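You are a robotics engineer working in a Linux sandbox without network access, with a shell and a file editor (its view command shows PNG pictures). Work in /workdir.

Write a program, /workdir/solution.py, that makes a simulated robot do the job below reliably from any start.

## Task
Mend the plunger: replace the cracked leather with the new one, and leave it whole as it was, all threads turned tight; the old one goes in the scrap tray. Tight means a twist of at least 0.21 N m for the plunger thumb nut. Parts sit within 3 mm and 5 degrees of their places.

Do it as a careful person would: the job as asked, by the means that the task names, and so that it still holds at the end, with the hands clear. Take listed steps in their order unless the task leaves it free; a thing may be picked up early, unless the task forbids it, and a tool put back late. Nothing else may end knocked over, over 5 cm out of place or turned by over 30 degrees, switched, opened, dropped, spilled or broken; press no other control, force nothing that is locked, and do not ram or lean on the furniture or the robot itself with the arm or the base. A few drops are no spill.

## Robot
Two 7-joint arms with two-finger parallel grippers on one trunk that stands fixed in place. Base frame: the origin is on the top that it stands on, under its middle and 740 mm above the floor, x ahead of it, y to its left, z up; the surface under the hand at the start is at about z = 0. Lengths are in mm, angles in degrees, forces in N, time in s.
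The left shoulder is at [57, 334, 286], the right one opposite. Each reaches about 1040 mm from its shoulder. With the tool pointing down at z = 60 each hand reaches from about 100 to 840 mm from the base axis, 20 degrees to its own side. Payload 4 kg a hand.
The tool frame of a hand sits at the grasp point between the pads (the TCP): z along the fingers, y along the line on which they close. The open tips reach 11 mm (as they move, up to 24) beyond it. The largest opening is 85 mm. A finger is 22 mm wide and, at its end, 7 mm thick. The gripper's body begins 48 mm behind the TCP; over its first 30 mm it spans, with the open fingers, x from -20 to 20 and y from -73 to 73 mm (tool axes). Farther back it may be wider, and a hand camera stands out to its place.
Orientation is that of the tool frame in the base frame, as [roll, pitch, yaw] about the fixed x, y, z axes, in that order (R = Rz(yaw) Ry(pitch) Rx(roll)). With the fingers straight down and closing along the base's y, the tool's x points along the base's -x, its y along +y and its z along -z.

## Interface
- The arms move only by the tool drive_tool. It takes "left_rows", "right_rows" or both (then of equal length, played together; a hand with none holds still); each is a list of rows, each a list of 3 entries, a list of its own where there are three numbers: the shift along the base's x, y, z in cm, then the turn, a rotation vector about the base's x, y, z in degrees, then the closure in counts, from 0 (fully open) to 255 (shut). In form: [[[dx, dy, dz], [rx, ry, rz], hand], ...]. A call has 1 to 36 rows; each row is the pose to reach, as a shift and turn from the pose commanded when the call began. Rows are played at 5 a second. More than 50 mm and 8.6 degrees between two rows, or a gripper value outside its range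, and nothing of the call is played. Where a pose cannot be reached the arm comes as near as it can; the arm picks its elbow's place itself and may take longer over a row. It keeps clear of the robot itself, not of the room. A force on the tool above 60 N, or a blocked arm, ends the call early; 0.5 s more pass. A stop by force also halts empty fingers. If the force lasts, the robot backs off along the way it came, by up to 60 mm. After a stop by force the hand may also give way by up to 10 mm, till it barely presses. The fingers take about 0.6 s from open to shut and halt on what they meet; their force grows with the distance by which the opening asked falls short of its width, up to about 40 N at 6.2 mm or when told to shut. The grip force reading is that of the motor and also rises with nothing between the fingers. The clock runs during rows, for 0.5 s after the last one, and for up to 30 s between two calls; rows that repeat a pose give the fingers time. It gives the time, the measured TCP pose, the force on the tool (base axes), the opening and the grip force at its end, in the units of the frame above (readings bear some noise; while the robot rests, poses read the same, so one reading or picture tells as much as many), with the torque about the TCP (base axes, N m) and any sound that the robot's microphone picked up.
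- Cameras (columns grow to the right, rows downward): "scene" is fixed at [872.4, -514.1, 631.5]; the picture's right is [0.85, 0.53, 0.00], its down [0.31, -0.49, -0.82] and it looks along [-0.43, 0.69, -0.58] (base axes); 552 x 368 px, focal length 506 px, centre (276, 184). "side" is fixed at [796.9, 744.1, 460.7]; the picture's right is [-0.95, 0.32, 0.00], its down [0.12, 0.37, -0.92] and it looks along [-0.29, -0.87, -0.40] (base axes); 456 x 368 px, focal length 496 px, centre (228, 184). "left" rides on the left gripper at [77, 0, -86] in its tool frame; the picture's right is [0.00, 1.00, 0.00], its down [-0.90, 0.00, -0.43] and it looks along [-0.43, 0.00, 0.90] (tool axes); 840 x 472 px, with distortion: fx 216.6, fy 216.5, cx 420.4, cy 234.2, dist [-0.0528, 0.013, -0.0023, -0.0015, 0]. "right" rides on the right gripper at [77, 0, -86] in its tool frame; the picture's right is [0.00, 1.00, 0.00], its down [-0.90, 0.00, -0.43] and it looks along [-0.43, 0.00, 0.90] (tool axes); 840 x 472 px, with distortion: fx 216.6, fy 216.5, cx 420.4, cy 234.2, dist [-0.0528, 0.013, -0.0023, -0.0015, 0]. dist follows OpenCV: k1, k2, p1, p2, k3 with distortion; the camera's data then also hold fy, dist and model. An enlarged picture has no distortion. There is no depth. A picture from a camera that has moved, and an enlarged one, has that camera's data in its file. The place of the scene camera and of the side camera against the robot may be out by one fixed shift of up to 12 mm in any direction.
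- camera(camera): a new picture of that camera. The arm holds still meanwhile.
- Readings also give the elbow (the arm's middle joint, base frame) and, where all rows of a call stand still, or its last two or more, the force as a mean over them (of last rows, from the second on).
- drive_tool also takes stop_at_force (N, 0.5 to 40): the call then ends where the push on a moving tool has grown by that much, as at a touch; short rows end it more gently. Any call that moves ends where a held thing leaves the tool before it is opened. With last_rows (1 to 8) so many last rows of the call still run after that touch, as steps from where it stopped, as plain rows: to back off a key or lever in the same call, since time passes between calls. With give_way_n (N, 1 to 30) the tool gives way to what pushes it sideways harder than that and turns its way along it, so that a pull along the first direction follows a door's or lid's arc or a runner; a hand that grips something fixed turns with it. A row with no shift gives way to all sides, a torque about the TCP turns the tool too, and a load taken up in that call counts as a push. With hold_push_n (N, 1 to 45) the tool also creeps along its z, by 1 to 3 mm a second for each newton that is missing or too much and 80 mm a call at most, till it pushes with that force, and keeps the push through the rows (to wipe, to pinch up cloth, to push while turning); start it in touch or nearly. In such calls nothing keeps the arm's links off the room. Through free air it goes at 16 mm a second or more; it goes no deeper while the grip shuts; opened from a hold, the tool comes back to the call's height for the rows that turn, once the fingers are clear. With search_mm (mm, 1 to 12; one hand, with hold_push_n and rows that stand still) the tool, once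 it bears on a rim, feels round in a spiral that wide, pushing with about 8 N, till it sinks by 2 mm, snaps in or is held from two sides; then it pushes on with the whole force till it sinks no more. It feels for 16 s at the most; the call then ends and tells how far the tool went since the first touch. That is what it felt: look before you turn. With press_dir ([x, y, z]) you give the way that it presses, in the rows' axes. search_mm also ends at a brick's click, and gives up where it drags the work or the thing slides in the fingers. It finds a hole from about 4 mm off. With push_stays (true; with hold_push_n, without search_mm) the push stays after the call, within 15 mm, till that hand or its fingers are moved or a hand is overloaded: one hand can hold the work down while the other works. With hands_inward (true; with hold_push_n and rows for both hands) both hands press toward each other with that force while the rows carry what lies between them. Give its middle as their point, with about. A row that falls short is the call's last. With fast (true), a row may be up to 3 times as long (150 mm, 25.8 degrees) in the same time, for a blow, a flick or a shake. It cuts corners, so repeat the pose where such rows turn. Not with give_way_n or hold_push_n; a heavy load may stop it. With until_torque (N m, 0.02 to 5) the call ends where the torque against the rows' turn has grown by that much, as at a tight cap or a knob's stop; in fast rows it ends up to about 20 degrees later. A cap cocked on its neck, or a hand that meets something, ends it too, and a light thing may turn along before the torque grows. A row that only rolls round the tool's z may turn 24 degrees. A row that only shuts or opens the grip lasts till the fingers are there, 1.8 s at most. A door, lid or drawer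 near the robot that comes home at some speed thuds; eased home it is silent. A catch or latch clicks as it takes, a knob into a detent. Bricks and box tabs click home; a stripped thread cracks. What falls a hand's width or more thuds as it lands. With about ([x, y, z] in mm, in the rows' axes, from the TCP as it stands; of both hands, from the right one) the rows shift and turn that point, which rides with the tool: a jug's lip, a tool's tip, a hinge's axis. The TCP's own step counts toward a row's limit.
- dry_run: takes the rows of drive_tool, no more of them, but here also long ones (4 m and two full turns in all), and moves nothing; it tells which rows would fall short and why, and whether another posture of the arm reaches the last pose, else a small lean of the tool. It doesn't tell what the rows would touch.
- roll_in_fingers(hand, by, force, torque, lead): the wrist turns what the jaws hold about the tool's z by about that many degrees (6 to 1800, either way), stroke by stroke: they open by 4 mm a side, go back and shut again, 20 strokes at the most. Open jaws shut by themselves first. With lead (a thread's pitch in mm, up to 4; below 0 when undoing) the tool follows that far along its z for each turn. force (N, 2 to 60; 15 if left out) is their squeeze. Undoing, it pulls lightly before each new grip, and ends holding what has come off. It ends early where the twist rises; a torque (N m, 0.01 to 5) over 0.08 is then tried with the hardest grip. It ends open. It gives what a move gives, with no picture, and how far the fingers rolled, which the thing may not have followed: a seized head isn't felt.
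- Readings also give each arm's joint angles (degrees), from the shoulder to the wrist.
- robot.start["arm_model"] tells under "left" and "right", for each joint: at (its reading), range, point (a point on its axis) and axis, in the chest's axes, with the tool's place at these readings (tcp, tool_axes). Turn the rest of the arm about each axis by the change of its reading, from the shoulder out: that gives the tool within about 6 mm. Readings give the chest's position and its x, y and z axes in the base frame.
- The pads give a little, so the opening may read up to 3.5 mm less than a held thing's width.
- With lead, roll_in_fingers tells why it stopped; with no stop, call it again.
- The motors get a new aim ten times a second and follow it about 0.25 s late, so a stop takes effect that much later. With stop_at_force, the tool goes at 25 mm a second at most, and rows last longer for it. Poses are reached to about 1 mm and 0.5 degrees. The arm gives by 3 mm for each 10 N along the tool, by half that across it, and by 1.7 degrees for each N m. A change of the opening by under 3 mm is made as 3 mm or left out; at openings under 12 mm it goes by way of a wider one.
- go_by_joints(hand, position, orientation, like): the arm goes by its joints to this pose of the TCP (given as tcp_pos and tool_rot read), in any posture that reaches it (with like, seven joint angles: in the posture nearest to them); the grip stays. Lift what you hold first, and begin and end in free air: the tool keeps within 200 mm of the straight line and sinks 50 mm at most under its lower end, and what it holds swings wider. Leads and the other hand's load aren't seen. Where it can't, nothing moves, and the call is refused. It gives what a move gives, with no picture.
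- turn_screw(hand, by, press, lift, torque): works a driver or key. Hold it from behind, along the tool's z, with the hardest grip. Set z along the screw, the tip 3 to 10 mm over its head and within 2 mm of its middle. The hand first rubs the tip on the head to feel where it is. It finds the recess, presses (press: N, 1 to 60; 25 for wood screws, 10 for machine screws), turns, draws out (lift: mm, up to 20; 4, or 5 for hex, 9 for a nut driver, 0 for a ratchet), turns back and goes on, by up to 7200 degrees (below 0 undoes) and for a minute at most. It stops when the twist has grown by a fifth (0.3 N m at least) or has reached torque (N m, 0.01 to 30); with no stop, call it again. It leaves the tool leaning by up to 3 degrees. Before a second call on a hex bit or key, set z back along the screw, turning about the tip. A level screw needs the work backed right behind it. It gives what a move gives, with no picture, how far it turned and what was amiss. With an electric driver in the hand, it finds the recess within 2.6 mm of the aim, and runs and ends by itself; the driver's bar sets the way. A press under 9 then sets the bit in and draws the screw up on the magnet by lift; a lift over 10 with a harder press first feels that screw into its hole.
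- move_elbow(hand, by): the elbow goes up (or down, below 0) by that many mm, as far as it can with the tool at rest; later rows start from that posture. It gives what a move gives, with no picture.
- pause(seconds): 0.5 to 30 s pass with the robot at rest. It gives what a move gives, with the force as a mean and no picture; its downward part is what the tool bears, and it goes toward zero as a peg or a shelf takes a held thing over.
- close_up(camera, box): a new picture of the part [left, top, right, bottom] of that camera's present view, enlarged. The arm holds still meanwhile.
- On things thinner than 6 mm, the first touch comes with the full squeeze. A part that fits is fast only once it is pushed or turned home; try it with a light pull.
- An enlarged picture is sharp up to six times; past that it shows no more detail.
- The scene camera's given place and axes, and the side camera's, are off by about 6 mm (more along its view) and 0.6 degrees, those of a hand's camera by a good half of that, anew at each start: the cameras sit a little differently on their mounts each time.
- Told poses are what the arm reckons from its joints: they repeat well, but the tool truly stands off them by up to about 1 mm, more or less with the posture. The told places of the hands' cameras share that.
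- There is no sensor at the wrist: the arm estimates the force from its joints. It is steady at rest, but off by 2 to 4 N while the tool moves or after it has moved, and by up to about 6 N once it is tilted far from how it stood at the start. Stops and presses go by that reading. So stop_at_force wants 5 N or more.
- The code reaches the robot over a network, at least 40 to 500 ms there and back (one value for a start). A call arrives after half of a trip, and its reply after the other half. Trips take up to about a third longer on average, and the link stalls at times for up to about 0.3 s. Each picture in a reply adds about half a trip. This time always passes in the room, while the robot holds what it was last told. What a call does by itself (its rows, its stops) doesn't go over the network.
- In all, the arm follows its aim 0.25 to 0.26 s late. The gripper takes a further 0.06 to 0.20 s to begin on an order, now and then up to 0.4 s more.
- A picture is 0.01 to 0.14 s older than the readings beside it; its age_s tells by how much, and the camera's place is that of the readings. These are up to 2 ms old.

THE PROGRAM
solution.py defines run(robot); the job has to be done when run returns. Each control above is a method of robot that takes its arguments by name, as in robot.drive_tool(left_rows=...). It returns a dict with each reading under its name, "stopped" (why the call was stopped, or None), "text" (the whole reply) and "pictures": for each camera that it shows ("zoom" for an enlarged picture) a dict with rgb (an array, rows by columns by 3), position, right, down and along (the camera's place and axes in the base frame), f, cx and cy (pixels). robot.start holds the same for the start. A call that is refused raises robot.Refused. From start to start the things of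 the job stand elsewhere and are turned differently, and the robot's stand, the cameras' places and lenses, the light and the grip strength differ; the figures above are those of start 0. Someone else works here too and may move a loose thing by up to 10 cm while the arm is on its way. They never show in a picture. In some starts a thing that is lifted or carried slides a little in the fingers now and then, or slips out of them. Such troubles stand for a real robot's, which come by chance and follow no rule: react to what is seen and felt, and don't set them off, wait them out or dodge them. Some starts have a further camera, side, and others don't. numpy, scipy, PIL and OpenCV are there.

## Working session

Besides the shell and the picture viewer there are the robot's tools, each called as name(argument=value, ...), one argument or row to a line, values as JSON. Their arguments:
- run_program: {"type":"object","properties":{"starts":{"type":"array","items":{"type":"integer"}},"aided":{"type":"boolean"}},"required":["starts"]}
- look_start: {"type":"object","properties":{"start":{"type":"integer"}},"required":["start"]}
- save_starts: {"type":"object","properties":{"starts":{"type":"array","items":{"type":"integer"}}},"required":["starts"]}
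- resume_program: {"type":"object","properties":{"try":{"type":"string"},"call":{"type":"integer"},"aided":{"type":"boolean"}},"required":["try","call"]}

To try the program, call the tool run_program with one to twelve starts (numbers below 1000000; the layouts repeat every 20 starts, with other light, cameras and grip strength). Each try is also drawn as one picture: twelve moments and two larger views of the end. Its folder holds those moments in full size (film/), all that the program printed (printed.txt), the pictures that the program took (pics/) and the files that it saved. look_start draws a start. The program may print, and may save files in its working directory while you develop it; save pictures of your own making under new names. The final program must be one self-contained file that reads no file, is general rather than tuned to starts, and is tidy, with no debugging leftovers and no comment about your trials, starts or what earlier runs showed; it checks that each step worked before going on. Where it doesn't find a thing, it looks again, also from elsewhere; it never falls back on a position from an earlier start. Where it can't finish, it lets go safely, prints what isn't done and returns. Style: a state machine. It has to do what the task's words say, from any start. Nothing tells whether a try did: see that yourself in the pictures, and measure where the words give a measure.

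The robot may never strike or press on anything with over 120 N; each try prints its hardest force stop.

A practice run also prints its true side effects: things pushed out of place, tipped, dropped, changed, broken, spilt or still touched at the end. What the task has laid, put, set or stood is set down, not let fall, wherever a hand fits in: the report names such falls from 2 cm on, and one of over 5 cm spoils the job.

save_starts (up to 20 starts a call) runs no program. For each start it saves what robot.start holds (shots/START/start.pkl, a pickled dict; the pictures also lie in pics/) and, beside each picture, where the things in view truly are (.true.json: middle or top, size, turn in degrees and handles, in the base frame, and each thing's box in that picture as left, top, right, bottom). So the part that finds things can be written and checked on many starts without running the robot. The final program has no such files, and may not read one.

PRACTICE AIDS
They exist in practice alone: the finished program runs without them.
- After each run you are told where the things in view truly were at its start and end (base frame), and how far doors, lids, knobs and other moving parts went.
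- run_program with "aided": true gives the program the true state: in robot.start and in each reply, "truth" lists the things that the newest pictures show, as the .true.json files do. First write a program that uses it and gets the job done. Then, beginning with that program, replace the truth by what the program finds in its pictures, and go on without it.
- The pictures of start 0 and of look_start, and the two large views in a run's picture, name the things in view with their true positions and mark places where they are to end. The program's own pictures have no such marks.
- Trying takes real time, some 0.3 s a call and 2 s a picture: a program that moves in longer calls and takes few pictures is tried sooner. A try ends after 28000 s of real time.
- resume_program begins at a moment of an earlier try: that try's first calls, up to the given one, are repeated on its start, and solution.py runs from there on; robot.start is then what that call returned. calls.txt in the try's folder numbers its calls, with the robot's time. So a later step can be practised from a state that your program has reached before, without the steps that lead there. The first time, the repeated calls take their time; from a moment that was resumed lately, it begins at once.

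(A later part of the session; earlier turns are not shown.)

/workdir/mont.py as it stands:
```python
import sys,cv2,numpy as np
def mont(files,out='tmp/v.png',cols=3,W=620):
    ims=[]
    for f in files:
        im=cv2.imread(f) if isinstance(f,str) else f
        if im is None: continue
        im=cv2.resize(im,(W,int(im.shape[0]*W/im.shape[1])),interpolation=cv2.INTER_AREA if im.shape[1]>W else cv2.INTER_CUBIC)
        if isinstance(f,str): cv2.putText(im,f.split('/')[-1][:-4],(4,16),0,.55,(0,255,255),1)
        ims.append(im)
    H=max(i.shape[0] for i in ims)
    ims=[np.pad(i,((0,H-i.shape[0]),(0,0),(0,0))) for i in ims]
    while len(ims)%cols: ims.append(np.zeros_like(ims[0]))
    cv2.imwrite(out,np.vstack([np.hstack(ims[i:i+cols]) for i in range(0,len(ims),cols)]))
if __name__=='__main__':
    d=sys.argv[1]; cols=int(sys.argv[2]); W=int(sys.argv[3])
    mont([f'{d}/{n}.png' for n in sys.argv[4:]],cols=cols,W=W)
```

run_program(
  starts=[21,26,29,38,34,36,30,32,33,24,37,39],
  aided=true,
)

```text
start 21: the program ran to its end; ended at 32 s after 19 calls; force stops 0; side effects: none; picture: runs/015_start21/film.png
truly, at the start (base frame, mm): plunger body middle [555.0, 44.0, 53.0], turned 75.0 degrees; new leather middle [469.0, -180.0, 14.0], turned -157.0 degrees; iron spreader middle [553.0, 38.0, 74.0], turned 75.0 degrees; plunger thumb nut middle [553.0, 38.0, 94.0], turned 75.0 degrees; cracked leather middle [553.0, 38.0, 66.0], turned 75.0 degrees; scrap top [498.0, 233.0, 13.0], turned 89.0 degrees; scrap tray middle [498.0, 233.0, 23.0], turned 89.0 degrees; plunger leaflet middle [208.0, 58.0, 133.0], turned 94.0 degrees; plunger work board middle [526.0, 68.0, 5.0], turned 89.0 degrees
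truly, at the end (base frame, mm): plunger body middle [555.0, 44.0, 53.0], turned 75.0 degrees; new leather middle [469.0, -180.0, 14.0], turned -157.0 degrees; iron spreader middle [553.0, 38.0, 74.0], turned 75.0 degrees; plunger thumb nut middle [553.0, 38.0, 94.0], turned 75.0 degrees; cracked leather middle [553.0, 38.0, 66.0], turned 75.0 degrees; scrap top [498.0, 233.0, 13.0], turned 89.0 degrees; plunger work board middle [526.0, 68.0, 5.0], turned 89.0 degrees; plunger leaflet middle [208.0, 58.0, 133.0], turned 94.0 degrees; scrap tray middle [498.0, 233.0, 23.0], turned 89.0 degrees
survey t 3.5 [489.7, -45.2, 338.5] F [1.0, -1.3, 0.6] o 85.3 g 0.0  []
ctx_nut t 6.0 [585.0, 19.0, 203.9] F [-0.3, 0.2, -1.5] o 85.3 g 0.1  []
[553.  38.  94.] [552.3, 37.5, 140.3] [-179.9, 0.0, 149.9] [26.9, 51.7, -22.6, 60.2, 18.6, 71.4, 102.4]
[553.  38.  94.] [553.1, 38.5, 139.8] [-180.0, 0.1, 30.2] [38.4, 49.6, 3.9, 60.7, -3.1, 69.9, -4.6]
[553.  38.  94.] [553.2, 37.7, 140.4] [-180.0, -0.2, -89.9] [50.6, 51.8, 31.9, 61.4, -25.5, 73.2, -111.6]
ctx_new t 25.2 [500.7, -198.0, 204.1] F [0.7, 0.2, 0.0] o 85.3 g 0.0  []
new [ 469. -180.   14.] [ 469. -180.   14.] 13
new [ 469. -180.   14.] [ 469. -180.   14.]
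{'plunger body': [555.0, 44.0, 53.0], 'new leather': [469.0, -180.0, 14.0], 'iron spreader': [553.0, 38.0, 74.0], 'plunger thumb nut': [553.0, 38.0, 94.0], 'cracked leather': [553.0, 38.0, 66.0], 'scrap': None, 'scrap tray': [498.0, 233.0, 23.0], 'plunger leaflet': [208.0, 58.0, 133.0], 'plunger work board': [526.0, 68.0, 5.0]}

start 26: the program ran to its end; ended at 38 s after 19 calls; force stops 0; side effects: none; picture: runs/015_start26/film.png
truly, at the start (base frame, mm): plunger body middle [504.0, 1.0, 53.0], turned 114.0 degrees; new leather middle [504.0, -219.0, 15.0], turned -55.0 degrees; iron spreader middle [507.0, -5.0, 74.0], turned 114.0 degrees; plunger thumb nut middle [507.0, -5.0, 94.0], turned 114.0 degrees; cracked leather middle [507.0, -5.0, 66.0], turned 114.0 degrees; scrap top [469.0, 184.0, 13.0], turned 91.0 degrees; scrap tray middle [469.0, 184.0, 23.0], turned 91.0 degrees; plunger leaflet middle [203.0, 23.0, 133.0], turned 94.0 degrees; plunger work board middle [501.0, 20.0, 5.0], turned 91.0 degrees
truly, at the end (base frame, mm): plunger body middle [504.0, 1.0, 53.0], turned 114.0 degrees; new leather middle [504.0, -219.0, 15.0], turned -55.0 degrees; iron spreader middle [507.0, -5.0, 74.0], turned 114.0 degrees; plunger thumb nut middle [507.0, -5.0, 94.0], turned 114.0 degrees; cracked leather middle [507.0, -5.0, 66.0], turned 114.0 degrees; scrap top [469.0, 184.0, 13.0], turned 91.0 degrees; plunger work board middle [501.0, 20.0, 5.0], turned 91.0 degrees; plunger leaflet middle [203.0, 23.0, 133.0], turned 94.0 degrees; scrap tray middle [469.0, 184.0, 23.0], turned 91.0 degrees
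survey t 4.5 [488.8, -45.4, 338.6] F [-1.1, -1.2, -1.0] o 85.1 g 0.0  []
ctx_nut t 8.0 [539.5, -24.3, 203.9] F [-1.6, -0.4, 0.4] o 85.1 g 0.0  []
[507.  -5.  94.] [506.3, -5.1, 140.4] [179.8, 0.1, 150.0] [11.6, 50.8, -49.2, 76.8, 38.8, 69.4, 86.6]
[507.  -5.  94.] [507.8, -4.1, 139.9] [-179.7, 0.0, 29.9] [24.7, 43.4, -20.3, 76.8, 15.3, 62.5, -17.2]
[507.  -5.  94.] [506.7, -5.5, 139.6] [-180.0, 0.1, -89.8] [41.4, 41.2, 10.0, 78.2, -7.7, 61.1, -119.9]
ctx_new t 30.1 [536.0, -238.1, 204.3] F [-0.6, -1.2, -0.9] o 85.1 g 0.0  []
new [ 504. -219.   15.] [ 504. -219.   15.] 17
new [ 504. -219.   15.] [ 504. -219.   15.]
{'plunger body': [504.0, 1.0, 53.0], 'new leather': [504.0, -219.0, 15.0], 'iron spreader': [507.0, -5.0, 74.0], 'plunger thumb nut': [507.0, -5.0, 94.0], 'cracked leather': [507.0, -5.0, 66.0], 'scrap': None, 'scrap tray': [469.0, 184.0, 23.0], 'plunger leaflet': [203.0, 23.0, 133.0], 'plunger work board': [501.0, 20.0, 5.0]}

start 29: the program ran to its end; ended at 34 s after 19 calls; force stops 0; side effects: none; picture: runs/015_start29/film.png
truly, at the start (base frame, mm): plunger body middle [533.0, 38.0, 53.0], turned 113.0 degrees; new leather middle [557.0, -164.0, 16.0], turned -23.0 degrees; iron spreader middle [536.0, 32.0, 74.0], turned 113.0 degrees; plunger thumb nut middle [536.0, 32.0, 94.0], turned 113.0 degrees; cracked leather middle [536.0, 32.0, 66.0], turned 113.0 degrees; scrap top [471.0, 227.0, 13.0], turned 100.0 degrees; scrap tray middle [471.0, 227.0, 23.0], turned 100.0 degrees; plunger leaflet middle [212.0, 13.0, 133.0], turned 96.0 degrees; plunger work board middle [529.0, 69.0, 5.0], turned 100.0 degrees
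truly, at the end (base frame, mm): plunger body middle [533.0, 38.0, 53.0], turned 113.0 degrees; new leather middle [557.0, -164.0, 16.0], turned -23.0 degrees; iron spreader middle [536.0, 32.0, 74.0], turned 113.0 degrees; plunger thumb nut middle [536.0, 32.0, 94.0], turned 113.0 degrees; cracked leather middle [536.0, 32.0, 66.0], turned 113.0 degrees; scrap top [471.0, 227.0, 13.0], turned 100.0 degrees; plunger work board middle [529.0, 69.0, 5.0], turned 100.0 degrees; scrap tray middle [471.0, 227.0, 23.0], turned 100.0 degrees; plunger leaflet middle [212.0, 13.0, 133.0], turned 96.0 degrees
survey t 3.9 [488.9, -45.5, 338.6] F [0.3, 0.1, 0.2] o 85.2 g 0.1  []
ctx_nut t 6.7 [569.2, 13.4, 204.1] F [-0.5, 1.9, -0.2] o 85.2 g 0.1  []
[536.  32.  94.] [535.1, 31.6, 140.0] [-179.9, 0.2, 150.1] [24.3, 50.3, -28.4, 65.3, 23.2, 69.6, 98.3]
[536.  32.  94.] [536.3, 32.0, 139.8] [179.6, 0.0, 30.3] [37.1, 47.2, -0.4, 65.6, 0.7, 67.2, -7.4]
[536.  32.  94.] [536.2, 32.0, 139.9] [-179.6, -0.1, -90.0] [50.3, 48.5, 27.5, 66.9, -21.5, 69.1, -113.4]
ctx_new t 27.0 [589.6, -182.3, 204.3] F [0.2, 2.6, 0.4] o 85.2 g 0.0  []
new [ 557. -164.   16.] [ 557. -164.   16.] 21
new [ 557. -164.   16.] [ 557. -164.   16.]
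{'plunger body': [533.0, 38.0, 53.0], 'new leather': [557.0, -164.0, 16.0], 'iron spreader': [536.0, 32.0, 74.0], 'plunger thumb nut': [536.0, 32.0, 94.0], 'cracked leather': [536.0, 32.0, 66.0], 'scrap': None, 'scrap tray': [471.0, 227.0, 23.0], 'plunger leaflet': [212.0, 13.0, 133.0], 'plunger work board': [529.0, 69.0, 5.0]}

start 38: the program ran to its end; ended at 30 s after 19 calls; force stops 0; side effects: none; picture: runs/015_start38/film.png
truly, at the start (base frame, mm): plunger body middle [605.0, 116.0, 53.0], turned 83.0 degrees; new leather middle [496.0, -154.0, 14.0], turned 18.0 degrees; iron spreader middle [604.0, 109.0, 74.0], turned 83.0 degrees; plunger thumb nut middle [604.0, 109.0, 94.0], turned 83.0 degrees; cracked leather middle [604.0, 109.0, 66.0], turned 83.0 degrees; scrap top [485.0, 67.0, 13.0], turned 83.0 degrees; plunger leaflet middle [246.0, -30.0, 133.0], turned 93.0 degrees; scrap tray middle [485.0, 67.0, 23.0], turned 83.0 degrees; plunger work board middle [548.0, 88.0, 5.0], turned 83.0 degrees
truly, at the end (base frame, mm): plunger body middle [605.0, 116.0, 53.0], turned 83.0 degrees; new leather middle [496.0, -154.0, 14.0], turned 18.0 degrees; iron spreader middle [604.0, 109.0, 74.0], turned 83.0 degrees; plunger thumb nut middle [604.0, 109.0, 94.0], turned 83.0 degrees; cracked leather middle [604.0, 109.0, 66.0], turned 83.0 degrees; scrap top [485.0, 67.0, 13.0], turned 83.0 degrees; plunger leaflet middle [246.0, -30.0, 133.0], turned 93.0 degrees; scrap tray middle [485.0, 67.0, 23.0], turned 83.0 degrees; plunger work board middle [548.0, 88.0, 5.0], turned 83.0 degrees
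survey t 3.1 [489.4, -45.6, 338.1] F [-0.5, -0.7, 0.6] o 85.1 g 0.1  []
ctx_nut t 5.6 [625.5, 81.1, 212.4] F [-0.6, -0.8, 1.8] o 85.1 g 0.0  []
[604. 109.  94.] [604.1, 108.8, 140.2] [-179.9, 0.3, 150.3] [35.3, 67.2, -20.2, 24.7, 18.8, 89.4, 106.8]
[604. 109.  94.] [604.2, 109.3, 139.9] [179.9, 0.0, 30.0] [37.8, 66.4, -5.7, 24.7, 5.3, 88.9, -10.1]
[604. 109.  94.] [603.8, 109.1, 140.3] [180.0, -0.1, -90.0] [40.6, 66.1, 9.1, 25.0, -8.2, 89.2, -126.8]
ctx_new t 24.1 [527.8, -172.3, 204.1] F [0.7, 1.2, 1.3] o 85.1 g 0.1  []
new [ 496. -154.   14.] [ 496. -154.   14.] 13
new [ 496. -154.   14.] [ 496. -154.   14.]
{'plunger body': [605.0, 116.0, 53.0], 'new leather': [496.0, -154.0, 14.0], 'iron spreader': [604.0, 109.0, 74.0], 'plunger thumb nut': [604.0, 109.0, 94.0], 'cracked leather': [604.0, 109.0, 66.0], 'scrap': None, 'plunger leaflet': [246.0, -30.0, 133.0], 'scrap tray': [485.0, 67.0, 23.0], 'plunger work board': [548.0, 88.0, 5.0]}

start 34: the program ran to its end; ended at 36 s after 21 calls; force stops 0; side effects: none; picture: runs/015_start34/film.png
truly, at the start (base frame, mm): plunger body middle [622.0, -166.0, 53.0], turned 26.0 degrees; new leather middle [457.0, -87.0, 18.0], turned -127.0 degrees; iron spreader middle [616.0, -169.0, 74.0], turned 26.0 degrees; plunger thumb nut middle [616.0, -169.0, 94.0], turned 26.0 degrees; cracked leather middle [616.0, -169.0, 66.0], turned 26.0 degrees; scrap top [805.0, -138.0, 13.0], turned -1.0 degrees; plunger leaflet middle [693.0, 149.0, 133.0], turned 15.0 degrees; plunger work board middle [640.0, -166.0, 5.0], turned -1.0 degrees
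truly, at the end (base frame, mm): plunger body middle [622.0, -166.0, 53.0], turned 26.0 degrees; new leather middle [498.0, -147.0, 18.0], turned -129.0 degrees; iron spreader middle [616.0, -169.0, 74.0], turned 26.0 degrees; plunger thumb nut middle [616.0, -169.0, 94.0], turned 26.0 degrees; cracked leather middle [616.0, -169.0, 66.0], turned 26.0 degrees; scrap top [805.0, -138.0, 13.0], turned -1.0 degrees; plunger work board middle [640.0, -166.0, 5.0], turned -1.0 degrees; scrap tray middle [805.0, -138.0, 23.0], turned -1.0 degrees; plunger leaflet middle [693.0, 149.0, 133.0], turned 15.0 degrees
survey t 5.2 [489.2, -44.9, 338.7] F [-0.3, -0.3, 0.8] o 85.2 g 0.2  []
ctx_nut t 7.8 [648.5, -188.7, 203.3] F [-1.1, 1.7, -0.4] o 85.2 g 0.0  []
[ 616. -169.   94.] [615.6, -168.6, 141.4] [-179.9, 0.1, 150.1] [-7.6, 55.5, -53.7, 69.8, 43.6, 74.9, 106.0]
[ 616. -169.   94.] [616.1, -168.9, 139.9] [-179.9, 0.0, 29.8] [2.3, 47.9, -27.8, 70.2, 22.0, 66.9, -1.0]
[ 616. -169.   94.] [616.3, -169.2, 139.8] [-179.9, 0.1, -90.1] [16.8, 44.5, 1.7, 71.3, -1.5, 64.1, -105.0]
ctx_new t 26.8 [489.2, -105.4, 204.2] F [-0.1, 0.8, -0.4] o 85.2 g 0.0  []
new [457. -87.  18.] [457. -87.  18.] 0
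new [457. -87.  18.] [ 496. -144.   18.]
sv2 t 35.3 [695.6, -217.3, 317.0] F [-1.4, 0.4, -0.5] o 85.2 g 0.1  []
[ 805. -138.   23.]
{'plunger body': [622.0, -166.0, 53.0], 'new leather': [498.0, -147.0, 18.0], 'iron spreader': [616.0, -169.0, 74.0], 'plunger thumb nut': [616.0, -169.0, 94.0], 'cracked leather': [616.0, -169.0, 66.0], 'scrap': None, 'plunger leaflet': [693.0, 149.0, 133.0], 'plunger work board': [640.0, -166.0, 5.0], 'scrap tray': [805.0, -138.0, 23.0]}

start 36: the program ran to its end; ended at 30 s after 21 calls; force stops 0; side effects: none; picture: runs/015_start36/film.png
truly, at the start (base frame, mm): plunger body middle [694.0, -160.0, 53.0], turned -11.0 degrees; new leather middle [521.0, -194.0, 18.0], turned -152.0 degrees; iron spreader middle [688.0, -159.0, 74.0], turned -11.0 degrees; plunger thumb nut middle [688.0, -159.0, 94.0], turned -11.0 degrees; cracked leather middle [688.0, -159.0, 66.0], turned -11.0 degrees; scrap top [832.0, -115.0, 13.0], turned 5.0 degrees; plunger work board middle [670.0, -161.0, 5.0], turned 5.0 degrees; plunger leaflet middle [721.0, 151.0, 133.0], turned 0.0 degrees
truly, at the end (base frame, mm): plunger body middle [694.0, -160.0, 53.0], turned -11.0 degrees; new leather middle [521.0, -194.0, 18.0], turned -152.0 degrees; iron spreader middle [688.0, -159.0, 74.0], turned -11.0 degrees; plunger thumb nut middle [688.0, -159.0, 94.0], turned -11.0 degrees; cracked leather middle [688.0, -159.0, 66.0], turned -11.0 degrees; scrap top [832.0, -115.0, 13.0], turned 5.0 degrees; plunger work board middle [670.0, -161.0, 5.0], turned 5.0 degrees; scrap tray middle [832.0, -115.0, 23.0], turned 5.0 degrees; plunger leaflet middle [721.0, 151.0, 133.0], turned 0.0 degrees
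survey t 6.1 [489.1, -45.1, 338.4] F [-3.8, -2.9, -2.5] o 85.1 g 0.2  []
ctx_nut t 7.5 [530.0, -71.2, 314.1] F [-3.1, 0.9, -1.0] o 85.1 g 0.0  []
[ 688. -159.   94.] [548.4, -83.6, 291.2] [179.3, 7.4, 165.0] [61.4, 70.2, 121.6, 72.2, -79.4, 117.6, -175.5]
[ 688. -159.   94.] [548.1, -85.0, 290.7] [179.2, 7.4, 164.6] [61.5, 70.2, 121.6, 72.6, -79.3, 117.5, -175.6]
[ 688. -159.   94.] [688.4, -158.6, 139.5] [179.8, 0.1, -90.0] [37.7, 71.1, 83.3, 50.0, -71.3, 97.3, -77.6]
ctx_new t 21.4 [553.4, -212.3, 205.1] F [-1.5, -2.8, -2.9] o 85.1 g 0.1  []
new [ 521. -194.   18.] [ 521. -194.   18.] 0
new [ 521. -194.   18.] [ 521. -194.   18.]
sv2 t 30.1 [695.2, -217.3, 317.3] F [-3.5, -2.6, -2.3] o 85.1 g 0.0  []
[ 832. -115.   23.]
{'plunger body': [694.0, -160.0, 53.0], 'new leather': [521.0, -194.0, 18.0], 'iron spreader': [688.0, -159.0, 74.0], 'plunger thumb nut': [688.0, -159.0, 94.0], 'cracked leather': [688.0, -159.0, 66.0], 'scrap': None, 'plunger work board': [670.0, -161.0, 5.0], 'plunger leaflet': [721.0, 151.0, 133.0], 'scrap tray': [832.0, -115.0, 23.0]}

start 30: the program ran to its end; ended at 29 s after 19 calls; force stops 0; side effects: none; picture: runs/015_start30/film.png
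truly, at the start (base frame, mm): plunger body middle [448.0, 9.0, 53.0], turned 42.0 degrees; new leather middle [380.0, -143.0, 18.0], turned -171.0 degrees; iron spreader middle [443.0, 5.0, 74.0], turned 42.0 degrees; plunger thumb nut middle [443.0, 5.0, 94.0], turned 42.0 degrees; cracked leather middle [443.0, 5.0, 66.0], turned 42.0 degrees; scrap top [535.0, 154.0, 13.0], turned 53.0 degrees; scrap tray middle [535.0, 154.0, 23.0], turned 53.0 degrees; plunger work board middle [459.0, 5.0, 5.0], turned 53.0 degrees; plunger leaflet middle [224.0, 172.0, 133.0], turned 40.0 degrees
truly, at the end (base frame, mm): plunger body middle [448.0, 9.0, 53.0], turned 42.0 degrees; new leather middle [380.0, -143.0, 18.0], turned -171.0 degrees; iron spreader middle [443.0, 5.0, 74.0], turned 42.0 degrees; plunger thumb nut middle [443.0, 5.0, 94.0], turned 42.0 degrees; cracked leather middle [443.0, 5.0, 66.0], turned 42.0 degrees; scrap top [535.0, 154.0, 13.0], turned 53.0 degrees; plunger work board middle [459.0, 5.0, 5.0], turned 53.0 degrees; plunger leaflet middle [224.0, 172.0, 133.0], turned 40.0 degrees; scrap tray middle [535.0, 154.0, 23.0], turned 53.0 degrees
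survey t 3.5 [488.9, -46.0, 338.9] F [0.5, -0.4, -0.1] o 85.2 g 0.0  []
ctx_nut t 5.3 [475.4, -13.6, 203.3] F [0.9, 0.5, -0.4] o 85.2 g 0.0  []
[443.   5.  94.] [443.2, 5.2, 140.4] [-179.9, 0.0, 150.1] [19.4, 42.0, -37.4, 86.8, 27.8, 60.8, 86.6]
[443.   5.  94.] [442.8, 5.2, 140.0] [179.8, -0.1, 30.2] [37.4, 36.4, -6.2, 87.8, 4.8, 56.0, -14.9]
[443.   5.  94.] [443.3, 4.4, 140.0] [179.9, 0.0, -90.2] [56.2, 37.5, 25.0, 88.6, -17.8, 58.0, -116.4]
ctx_new t 23.5 [412.0, -161.6, 204.1] F [1.7, 1.9, -0.1] o 85.2 g 0.1  []
new [ 380. -143.   18.] [ 380. -143.   18.] 0
new [ 380. -143.   18.] [ 380. -143.   18.]
{'plunger body': [448.0, 9.0, 53.0], 'new leather': [380.0, -143.0, 18.0], 'iron spreader': [443.0, 5.0, 74.0], 'plunger thumb nut': [443.0, 5.0, 94.0], 'cracked leather': [443.0, 5.0, 66.0], 'scrap': None, 'scrap tray': [535.0, 154.0, 23.0], 'plunger work board': [459.0, 5.0, 5.0], 'plunger leaflet': [224.0, 172.0, 133.0]}

start 32: the program ran to its end; ended at 27 s after 19 calls; force stops 0; side effects: none; picture: runs/015_start32/film.png
truly, at the start (base frame, mm): plunger body middle [559.0, -99.0, 53.0], turned 87.0 degrees; new leather middle [386.0, -193.0, 18.0], turned 85.0 degrees; iron spreader middle [559.0, -105.0, 74.0], turned 87.0 degrees; plunger thumb nut middle [559.0, -105.0, 94.0], turned 87.0 degrees; cracked leather middle [559.0, -105.0, 66.0], turned 87.0 degrees; scrap top [411.0, -8.0, 13.0], turned -12.0 degrees; scrap tray middle [411.0, -8.0, 23.0], turned -12.0 degrees; plunger work board middle [522.0, 5.0, 5.0], turned 81.0 degrees; plunger leaflet middle [196.0, 22.0, 133.0], turned 88.0 degrees
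truly, at the end (base frame, mm): plunger body middle [559.0, -99.0, 53.0], turned 87.0 degrees; new leather middle [386.0, -193.0, 18.0], turned 85.0 degrees; iron spreader middle [559.0, -105.0, 74.0], turned 87.0 degrees; plunger thumb nut middle [559.0, -105.0, 94.0], turned 87.0 degrees; cracked leather middle [559.0, -105.0, 66.0], turned 87.0 degrees; scrap top [411.0, -8.0, 13.0], turned -12.0 degrees; scrap tray middle [411.0, -8.0, 23.0], turned -12.0 degrees; plunger leaflet middle [196.0, 22.0, 133.0], turned 88.0 degrees; plunger work board middle [522.0, 5.0, 5.0], turned 81.0 degrees
survey t 5.7 [489.2, -45.8, 338.9] F [-0.4, -1.2, -1.3] o 85.3 g 0.0  []
ctx_nut t 7.0 [508.8, -63.2, 311.5] F [-1.0, -0.1, 0.3] o 85.3 g 0.0  []
[ 559. -105.   94.] [517.5, -73.6, 276.1] [179.4, 6.6, 163.6] [66.1, 71.7, 122.2, 78.3, -77.0, 117.4, -175.1]
[ 559. -105.   94.] [517.8, -74.4, 275.4] [179.4, 6.6, 163.2] [66.0, 71.8, 122.1, 78.4, -77.0, 117.4, -175.4]
[ 559. -105.   94.] [559.2, -105.1, 139.8] [179.6, 0.3, -90.4] [59.7, 65.8, 86.2, 80.3, -65.7, 91.0, -70.5]
ctx_new t 21.1 [417.7, -211.6, 204.6] F [0.4, -0.1, 0.2] o 85.3 g 0.0  []
new [ 386. -193.   18.] [ 386. -193.   18.] 0
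new [ 386. -193.   18.] [ 386. -193.   18.]
{'plunger body': [559.0, -99.0, 53.0], 'new leather': [386.0, -193.0, 18.0], 'iron spreader': [559.0, -105.0, 74.0], 'plunger thumb nut': [559.0, -105.0, 94.0], 'cracked leather': [559.0, -105.0, 66.0], 'scrap': None, 'scrap tray': [411.0, -8.0, 23.0], 'plunger work board': [522.0, 5.0, 5.0], 'plunger leaflet': [196.0, 22.0, 133.0]}

start 33: the program ran to its end; ended at 37 s after 19 calls; force stops 0; side effects: none; picture: runs/015_start33/film.png
truly, at the start (base frame, mm): plunger body middle [585.0, 100.0, 53.0], turned 88.0 degrees; new leather middle [472.0, -134.0, 18.0], turned -105.0 degrees; iron spreader middle [585.0, 93.0, 74.0], turned 88.0 degrees; plunger thumb nut middle [585.0, 93.0, 94.0], turned 88.0 degrees; cracked leather middle [585.0, 93.0, 66.0], turned 88.0 degrees; scrap top [455.0, 82.0, 13.0], turned -114.0 degrees; scrap tray middle [455.0, 82.0, 23.0], turned -114.0 degrees; plunger work board middle [528.0, 75.0, 5.0], turned 88.0 degrees; plunger leaflet middle [241.0, 19.0, 133.0], turned 93.0 degrees
truly, at the end (base frame, mm): plunger body middle [585.0, 100.0, 53.0], turned 88.0 degrees; new leather middle [472.0, -134.0, 18.0], turned -105.0 degrees; iron spreader middle [585.0, 93.0, 74.0], turned 88.0 degrees; plunger thumb nut middle [585.0, 93.0, 94.0], turned 88.0 degrees; cracked leather middle [585.0, 93.0, 66.0], turned 88.0 degrees; scrap top [455.0, 82.0, 13.0], turned -114.0 degrees; plunger leaflet middle [241.0, 19.0, 133.0], turned 93.0 degrees; scrap tray middle [455.0, 82.0, 23.0], turned -114.0 degrees; plunger work board middle [528.0, 75.0, 5.0], turned 88.0 degrees
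survey t 3.9 [489.2, -45.5, 338.3] F [-2.7, 0.1, -0.8] o 85.3 g 0.1  []
ctx_nut t 7.5 [617.4, 73.9, 204.5] F [-1.0, -0.6, -1.4] o 85.3 g 0.0  []
[585.  93.  94.] [584.6, 93.1, 139.4] [-179.9, 0.4, 149.7] [31.4, 62.1, -27.3, 38.6, 24.5, 82.9, 101.5]
[585.  93.  94.] [585.0, 93.0, 141.3] [179.9, -0.5, 30.2] [36.8, 59.6, -6.8, 39.8, 6.2, 80.5, -11.0]
[585.  93.  94.] [584.9, 92.4, 139.2] [179.9, 0.2, -90.0] [42.9, 59.7, 14.4, 39.7, -12.8, 81.5, -123.6]
ctx_new t 28.9 [504.4, -152.6, 204.1] F [0.6, -0.1, -1.2] o 85.3 g 0.0  []
new [ 472. -134.   18.] [ 472. -134.   18.] 0
new [ 472. -134.   18.] [ 472. -134.   18.]
{'plunger body': [585.0, 100.0, 53.0], 'new leather': [472.0, -134.0, 18.0], 'iron spreader': [585.0, 93.0, 74.0], 'plunger thumb nut': [585.0, 93.0, 94.0], 'cracked leather': [585.0, 93.0, 66.0], 'scrap': None, 'scrap tray': [455.0, 82.0, 23.0], 'plunger work board': [528.0, 75.0, 5.0], 'plunger leaflet': [241.0, 19.0, 133.0]}

start 24: the program ran to its end; ended at 33 s after 19 calls; force stops 0; side effects: none; picture: runs/015_start24/film.png
truly, at the start (base frame, mm): plunger body middle [429.0, 49.0, 53.0], turned 128.0 degrees; new leather middle [468.0, -190.0, 18.0], turned 75.0 degrees; iron spreader middle [433.0, 44.0, 74.0], turned 128.0 degrees; plunger thumb nut middle [433.0, 44.0, 94.0], turned 128.0 degrees; cracked leather middle [433.0, 44.0, 66.0], turned 128.0 degrees; scrap top [397.0, 190.0, 13.0], turned 93.0 degrees; scrap tray middle [397.0, 190.0, 23.0], turned 93.0 degrees; plunger leaflet middle [186.0, -6.0, 133.0], turned 92.0 degrees; plunger work board middle [437.0, 27.0, 5.0], turned 93.0 degrees
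truly, at the end (base frame, mm): plunger body middle [429.0, 49.0, 53.0], turned 128.0 degrees; new leather middle [468.0, -190.0, 18.0], turned 75.0 degrees; iron spreader middle [433.0, 44.0, 74.0], turned 128.0 degrees; plunger thumb nut middle [433.0, 44.0, 94.0], turned 128.0 degrees; cracked leather middle [433.0, 44.0, 66.0], turned 128.0 degrees; scrap top [397.0, 190.0, 13.0], turned 93.0 degrees; plunger work board middle [437.0, 27.0, 5.0], turned 93.0 degrees; plunger leaflet middle [186.0, -6.0, 133.0], turned 92.0 degrees; scrap tray middle [397.0, 190.0, 23.0], turned 93.0 degrees
survey t 3.7 [489.8, -46.0, 338.4] F [-0.6, -0.7, -1.4] o 85.2 g 0.1  []
ctx_nut t 6.1 [465.0, 25.9, 203.8] F [-0.1, 0.9, -0.7] o 85.2 g 0.0  []
[433.  44.  94.] [432.8, 43.0, 140.7] [179.8, -0.2, 149.9] [34.8, 39.6, -17.0, 83.3, 12.4, 58.8, 95.4]
[433.  44.  94.] [432.7, 44.3, 139.2] [-179.7, -0.1, 30.2] [53.0, 38.6, 13.8, 84.2, -10.4, 58.4, -6.5]
[433.  44.  94.] [433.5, 44.2, 140.6] [179.8, 0.1, -90.1] [69.4, 43.7, 43.9, 84.5, -32.2, 65.0, -109.7]
ctx_new t 25.8 [500.3, -208.7, 203.8] F [-0.2, 1.6, -0.1] o 85.2 g 0.0  []
new [ 468. -190.   18.] [ 468. -190.   18.] 0
new [ 468. -190.   18.] [ 468. -190.   18.]
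{'plunger body': [429.0, 49.0, 53.0], 'new leather': [468.0, -190.0, 18.0], 'iron spreader': [433.0, 44.0, 74.0], 'plunger thumb nut': [433.0, 44.0, 94.0], 'cracked leather': [433.0, 44.0, 66.0], 'scrap': None, 'scrap tray': [397.0, 190.0, 23.0], 'plunger leaflet': [186.0, -6.0, 133.0], 'plunger work board': [437.0, 27.0, 5.0]}

start 37: the program ran to its end; ended at 30 s after 19 calls; force stops 0; side effects: none; picture: runs/015_start37/film.png
truly, at the start (base frame, mm): plunger body middle [578.0, -43.0, 53.0], turned 92.0 degrees; new leather middle [500.0, -192.0, 18.0], turned -61.0 degrees; iron spreader middle [579.0, -50.0, 74.0], turned 92.0 degrees; plunger thumb nut middle [579.0, -50.0, 94.0], turned 92.0 degrees; cracked leather middle [579.0, -50.0, 66.0], turned 92.0 degrees; scrap top [563.0, 88.0, 13.0], turned -88.0 degrees; scrap tray middle [563.0, 88.0, 23.0], turned -88.0 degrees; plunger leaflet middle [217.0, 7.0, 133.0], turned 108.0 degrees; plunger work board middle [517.0, 27.0, 5.0], turned 91.0 degrees
truly, at the end (base frame, mm): plunger body middle [578.0, -43.0, 53.0], turned 92.0 degrees; new leather middle [500.0, -192.0, 18.0], turned -61.0 degrees; iron spreader middle [579.0, -50.0, 74.0], turned 92.0 degrees; plunger thumb nut middle [579.0, -50.0, 94.0], turned 92.0 degrees; cracked leather middle [579.0, -50.0, 66.0], turned 92.0 degrees; scrap top [563.0, 88.0, 13.0], turned -88.0 degrees; plunger work board middle [517.0, 27.0, 5.0], turned 91.0 degrees; scrap tray middle [563.0, 88.0, 23.0], turned -88.0 degrees; plunger leaflet middle [217.0, 7.0, 133.0], turned 108.0 degrees
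survey t 4.2 [489.5, -45.3, 338.7] F [-1.3, -2.1, 0.8] o 85.0 g 0.0  []
ctx_nut t 6.3 [610.3, -69.2, 203.5] F [-1.0, -2.0, -0.9] o 85.0 g 0.0  []
[579. -50.  94.] [579.6, -49.9, 140.8] [179.6, -0.1, 150.0] [7.8, 53.9, -45.7, 67.1, 37.0, 72.8, 98.7]
[579. -50.  94.] [579.1, -49.6, 139.6] [-179.8, 0.0, 29.9] [19.2, 47.7, -18.6, 67.5, 14.6, 67.0, -7.8]
[579. -50.  94.] [578.5, -50.7, 140.5] [-179.8, 0.2, -89.8] [34.0, 45.8, 11.7, 69.0, -9.2, 65.8, -111.8]
ctx_new t 24.2 [531.9, -210.6, 204.1] F [-0.8, 1.6, -1.0] o 85.0 g 0.0  []
new [ 500. -192.   18.] [ 500. -192.   18.] 0
new [ 500. -192.   18.] [ 500. -192.   18.]
{'plunger body': [578.0, -43.0, 53.0], 'new leather': [500.0, -192.0, 18.0], 'iron spreader': [579.0, -50.0, 74.0], 'plunger thumb nut': [579.0, -50.0, 94.0], 'cracked leather': [579.0, -50.0, 66.0], 'scrap': None, 'scrap tray': [563.0, 88.0, 23.0], 'plunger leaflet': [217.0, 7.0, 133.0], 'plunger work board': [517.0, 27.0, 5.0]}

start 39: the program ran to its end; ended at 31 s after 19 calls; force stops 0; side effects: none; picture: runs/015_start39/film.png
truly, at the start (base frame, mm): plunger body middle [465.0, -37.0, 53.0], turned 101.0 degrees; new leather middle [428.0, -258.0, 18.0], turned 50.0 degrees; iron spreader middle [466.0, -44.0, 74.0], turned 101.0 degrees; plunger thumb nut middle [466.0, -44.0, 94.0], turned 101.0 degrees; cracked leather middle [466.0, -44.0, 66.0], turned 101.0 degrees; scrap top [430.0, 98.0, 13.0], turned 92.0 degrees; scrap tray middle [430.0, 98.0, 23.0], turned 92.0 degrees; plunger work board middle [465.0, -66.0, 5.0], turned 92.0 degrees; plunger leaflet middle [161.0, -54.0, 133.0], turned 89.0 degrees
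truly, at the end (base frame, mm): plunger body middle [465.0, -37.0, 53.0], turned 101.0 degrees; new leather middle [428.0, -258.0, 18.0], turned 50.0 degrees; iron spreader middle [466.0, -44.0, 74.0], turned 101.0 degrees; plunger thumb nut middle [466.0, -44.0, 94.0], turned 101.0 degrees; cracked leather middle [466.0, -44.0, 66.0], turned 101.0 degrees; scrap top [430.0, 98.0, 13.0], turned 92.0 degrees; plunger work board middle [465.0, -66.0, 5.0], turned 92.0 degrees; plunger leaflet middle [161.0, -54.0, 133.0], turned 89.0 degrees; scrap tray middle [430.0, 98.0, 23.0], turned 92.0 degrees
survey t 4.8 [489.3, -46.9, 340.0] F [-0.2, 0.2, 1.9] o 85.2 g 0.1  []
ctx_nut t 7.3 [498.6, -61.3, 202.6] F [-0.9, -0.5, 2.0] o 85.2 g 0.1  []
[466. -44.  94.] [464.6, -43.9, 140.1] [179.8, 0.1, 150.1] [7.4, 44.1, -48.1, 89.8, 35.8, 62.3, 85.6]
[466. -44.  94.] [466.6, -43.9, 140.1] [-179.9, 0.1, 29.9] [24.7, 36.2, -16.3, 89.8, 11.4, 55.7, -14.6]
[466. -44.  94.] [466.4, -44.3, 140.0] [179.8, -0.2, -90.0] [44.3, 35.2, 14.8, 90.6, -10.2, 55.8, -116.3]
ctx_new t 25.1 [459.9, -276.5, 203.1] F [-0.8, 1.1, 1.0] o 85.2 g 0.1  []
new [ 428. -258.   18.] [ 428. -258.   18.] 0
new [ 428. -258.   18.] [ 428. -258.   18.]
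{'plunger body': [465.0, -37.0, 53.0], 'new leather': [428.0, -258.0, 18.0], 'iron spreader': [466.0, -44.0, 74.0], 'plunger thumb nut': [466.0, -44.0, 94.0], 'cracked leather': [466.0, -44.0, 66.0], 'scrap': None, 'scrap tray': [430.0, 98.0, 23.0], 'plunger work board': [465.0, -66.0, 5.0], 'plunger leaflet': [161.0, -54.0, 133.0]}
```

```bash
cd /workdir; ls runs | tail -12 | tr '\n' ' '; python3 - <<'EOF'
import glob
from mont import mont
ds=sorted(glob.glob('runs/*'))[-12:]
mont([d+'/sv1.png' for d in ds],cols=4,W=480)
EOF
```

```text
015_start21 015_start24 015_start26 015_start29 015_start30 015_start32 015_start33 015_start34 015_start36 015_start37 015_start38 015_start39 
```

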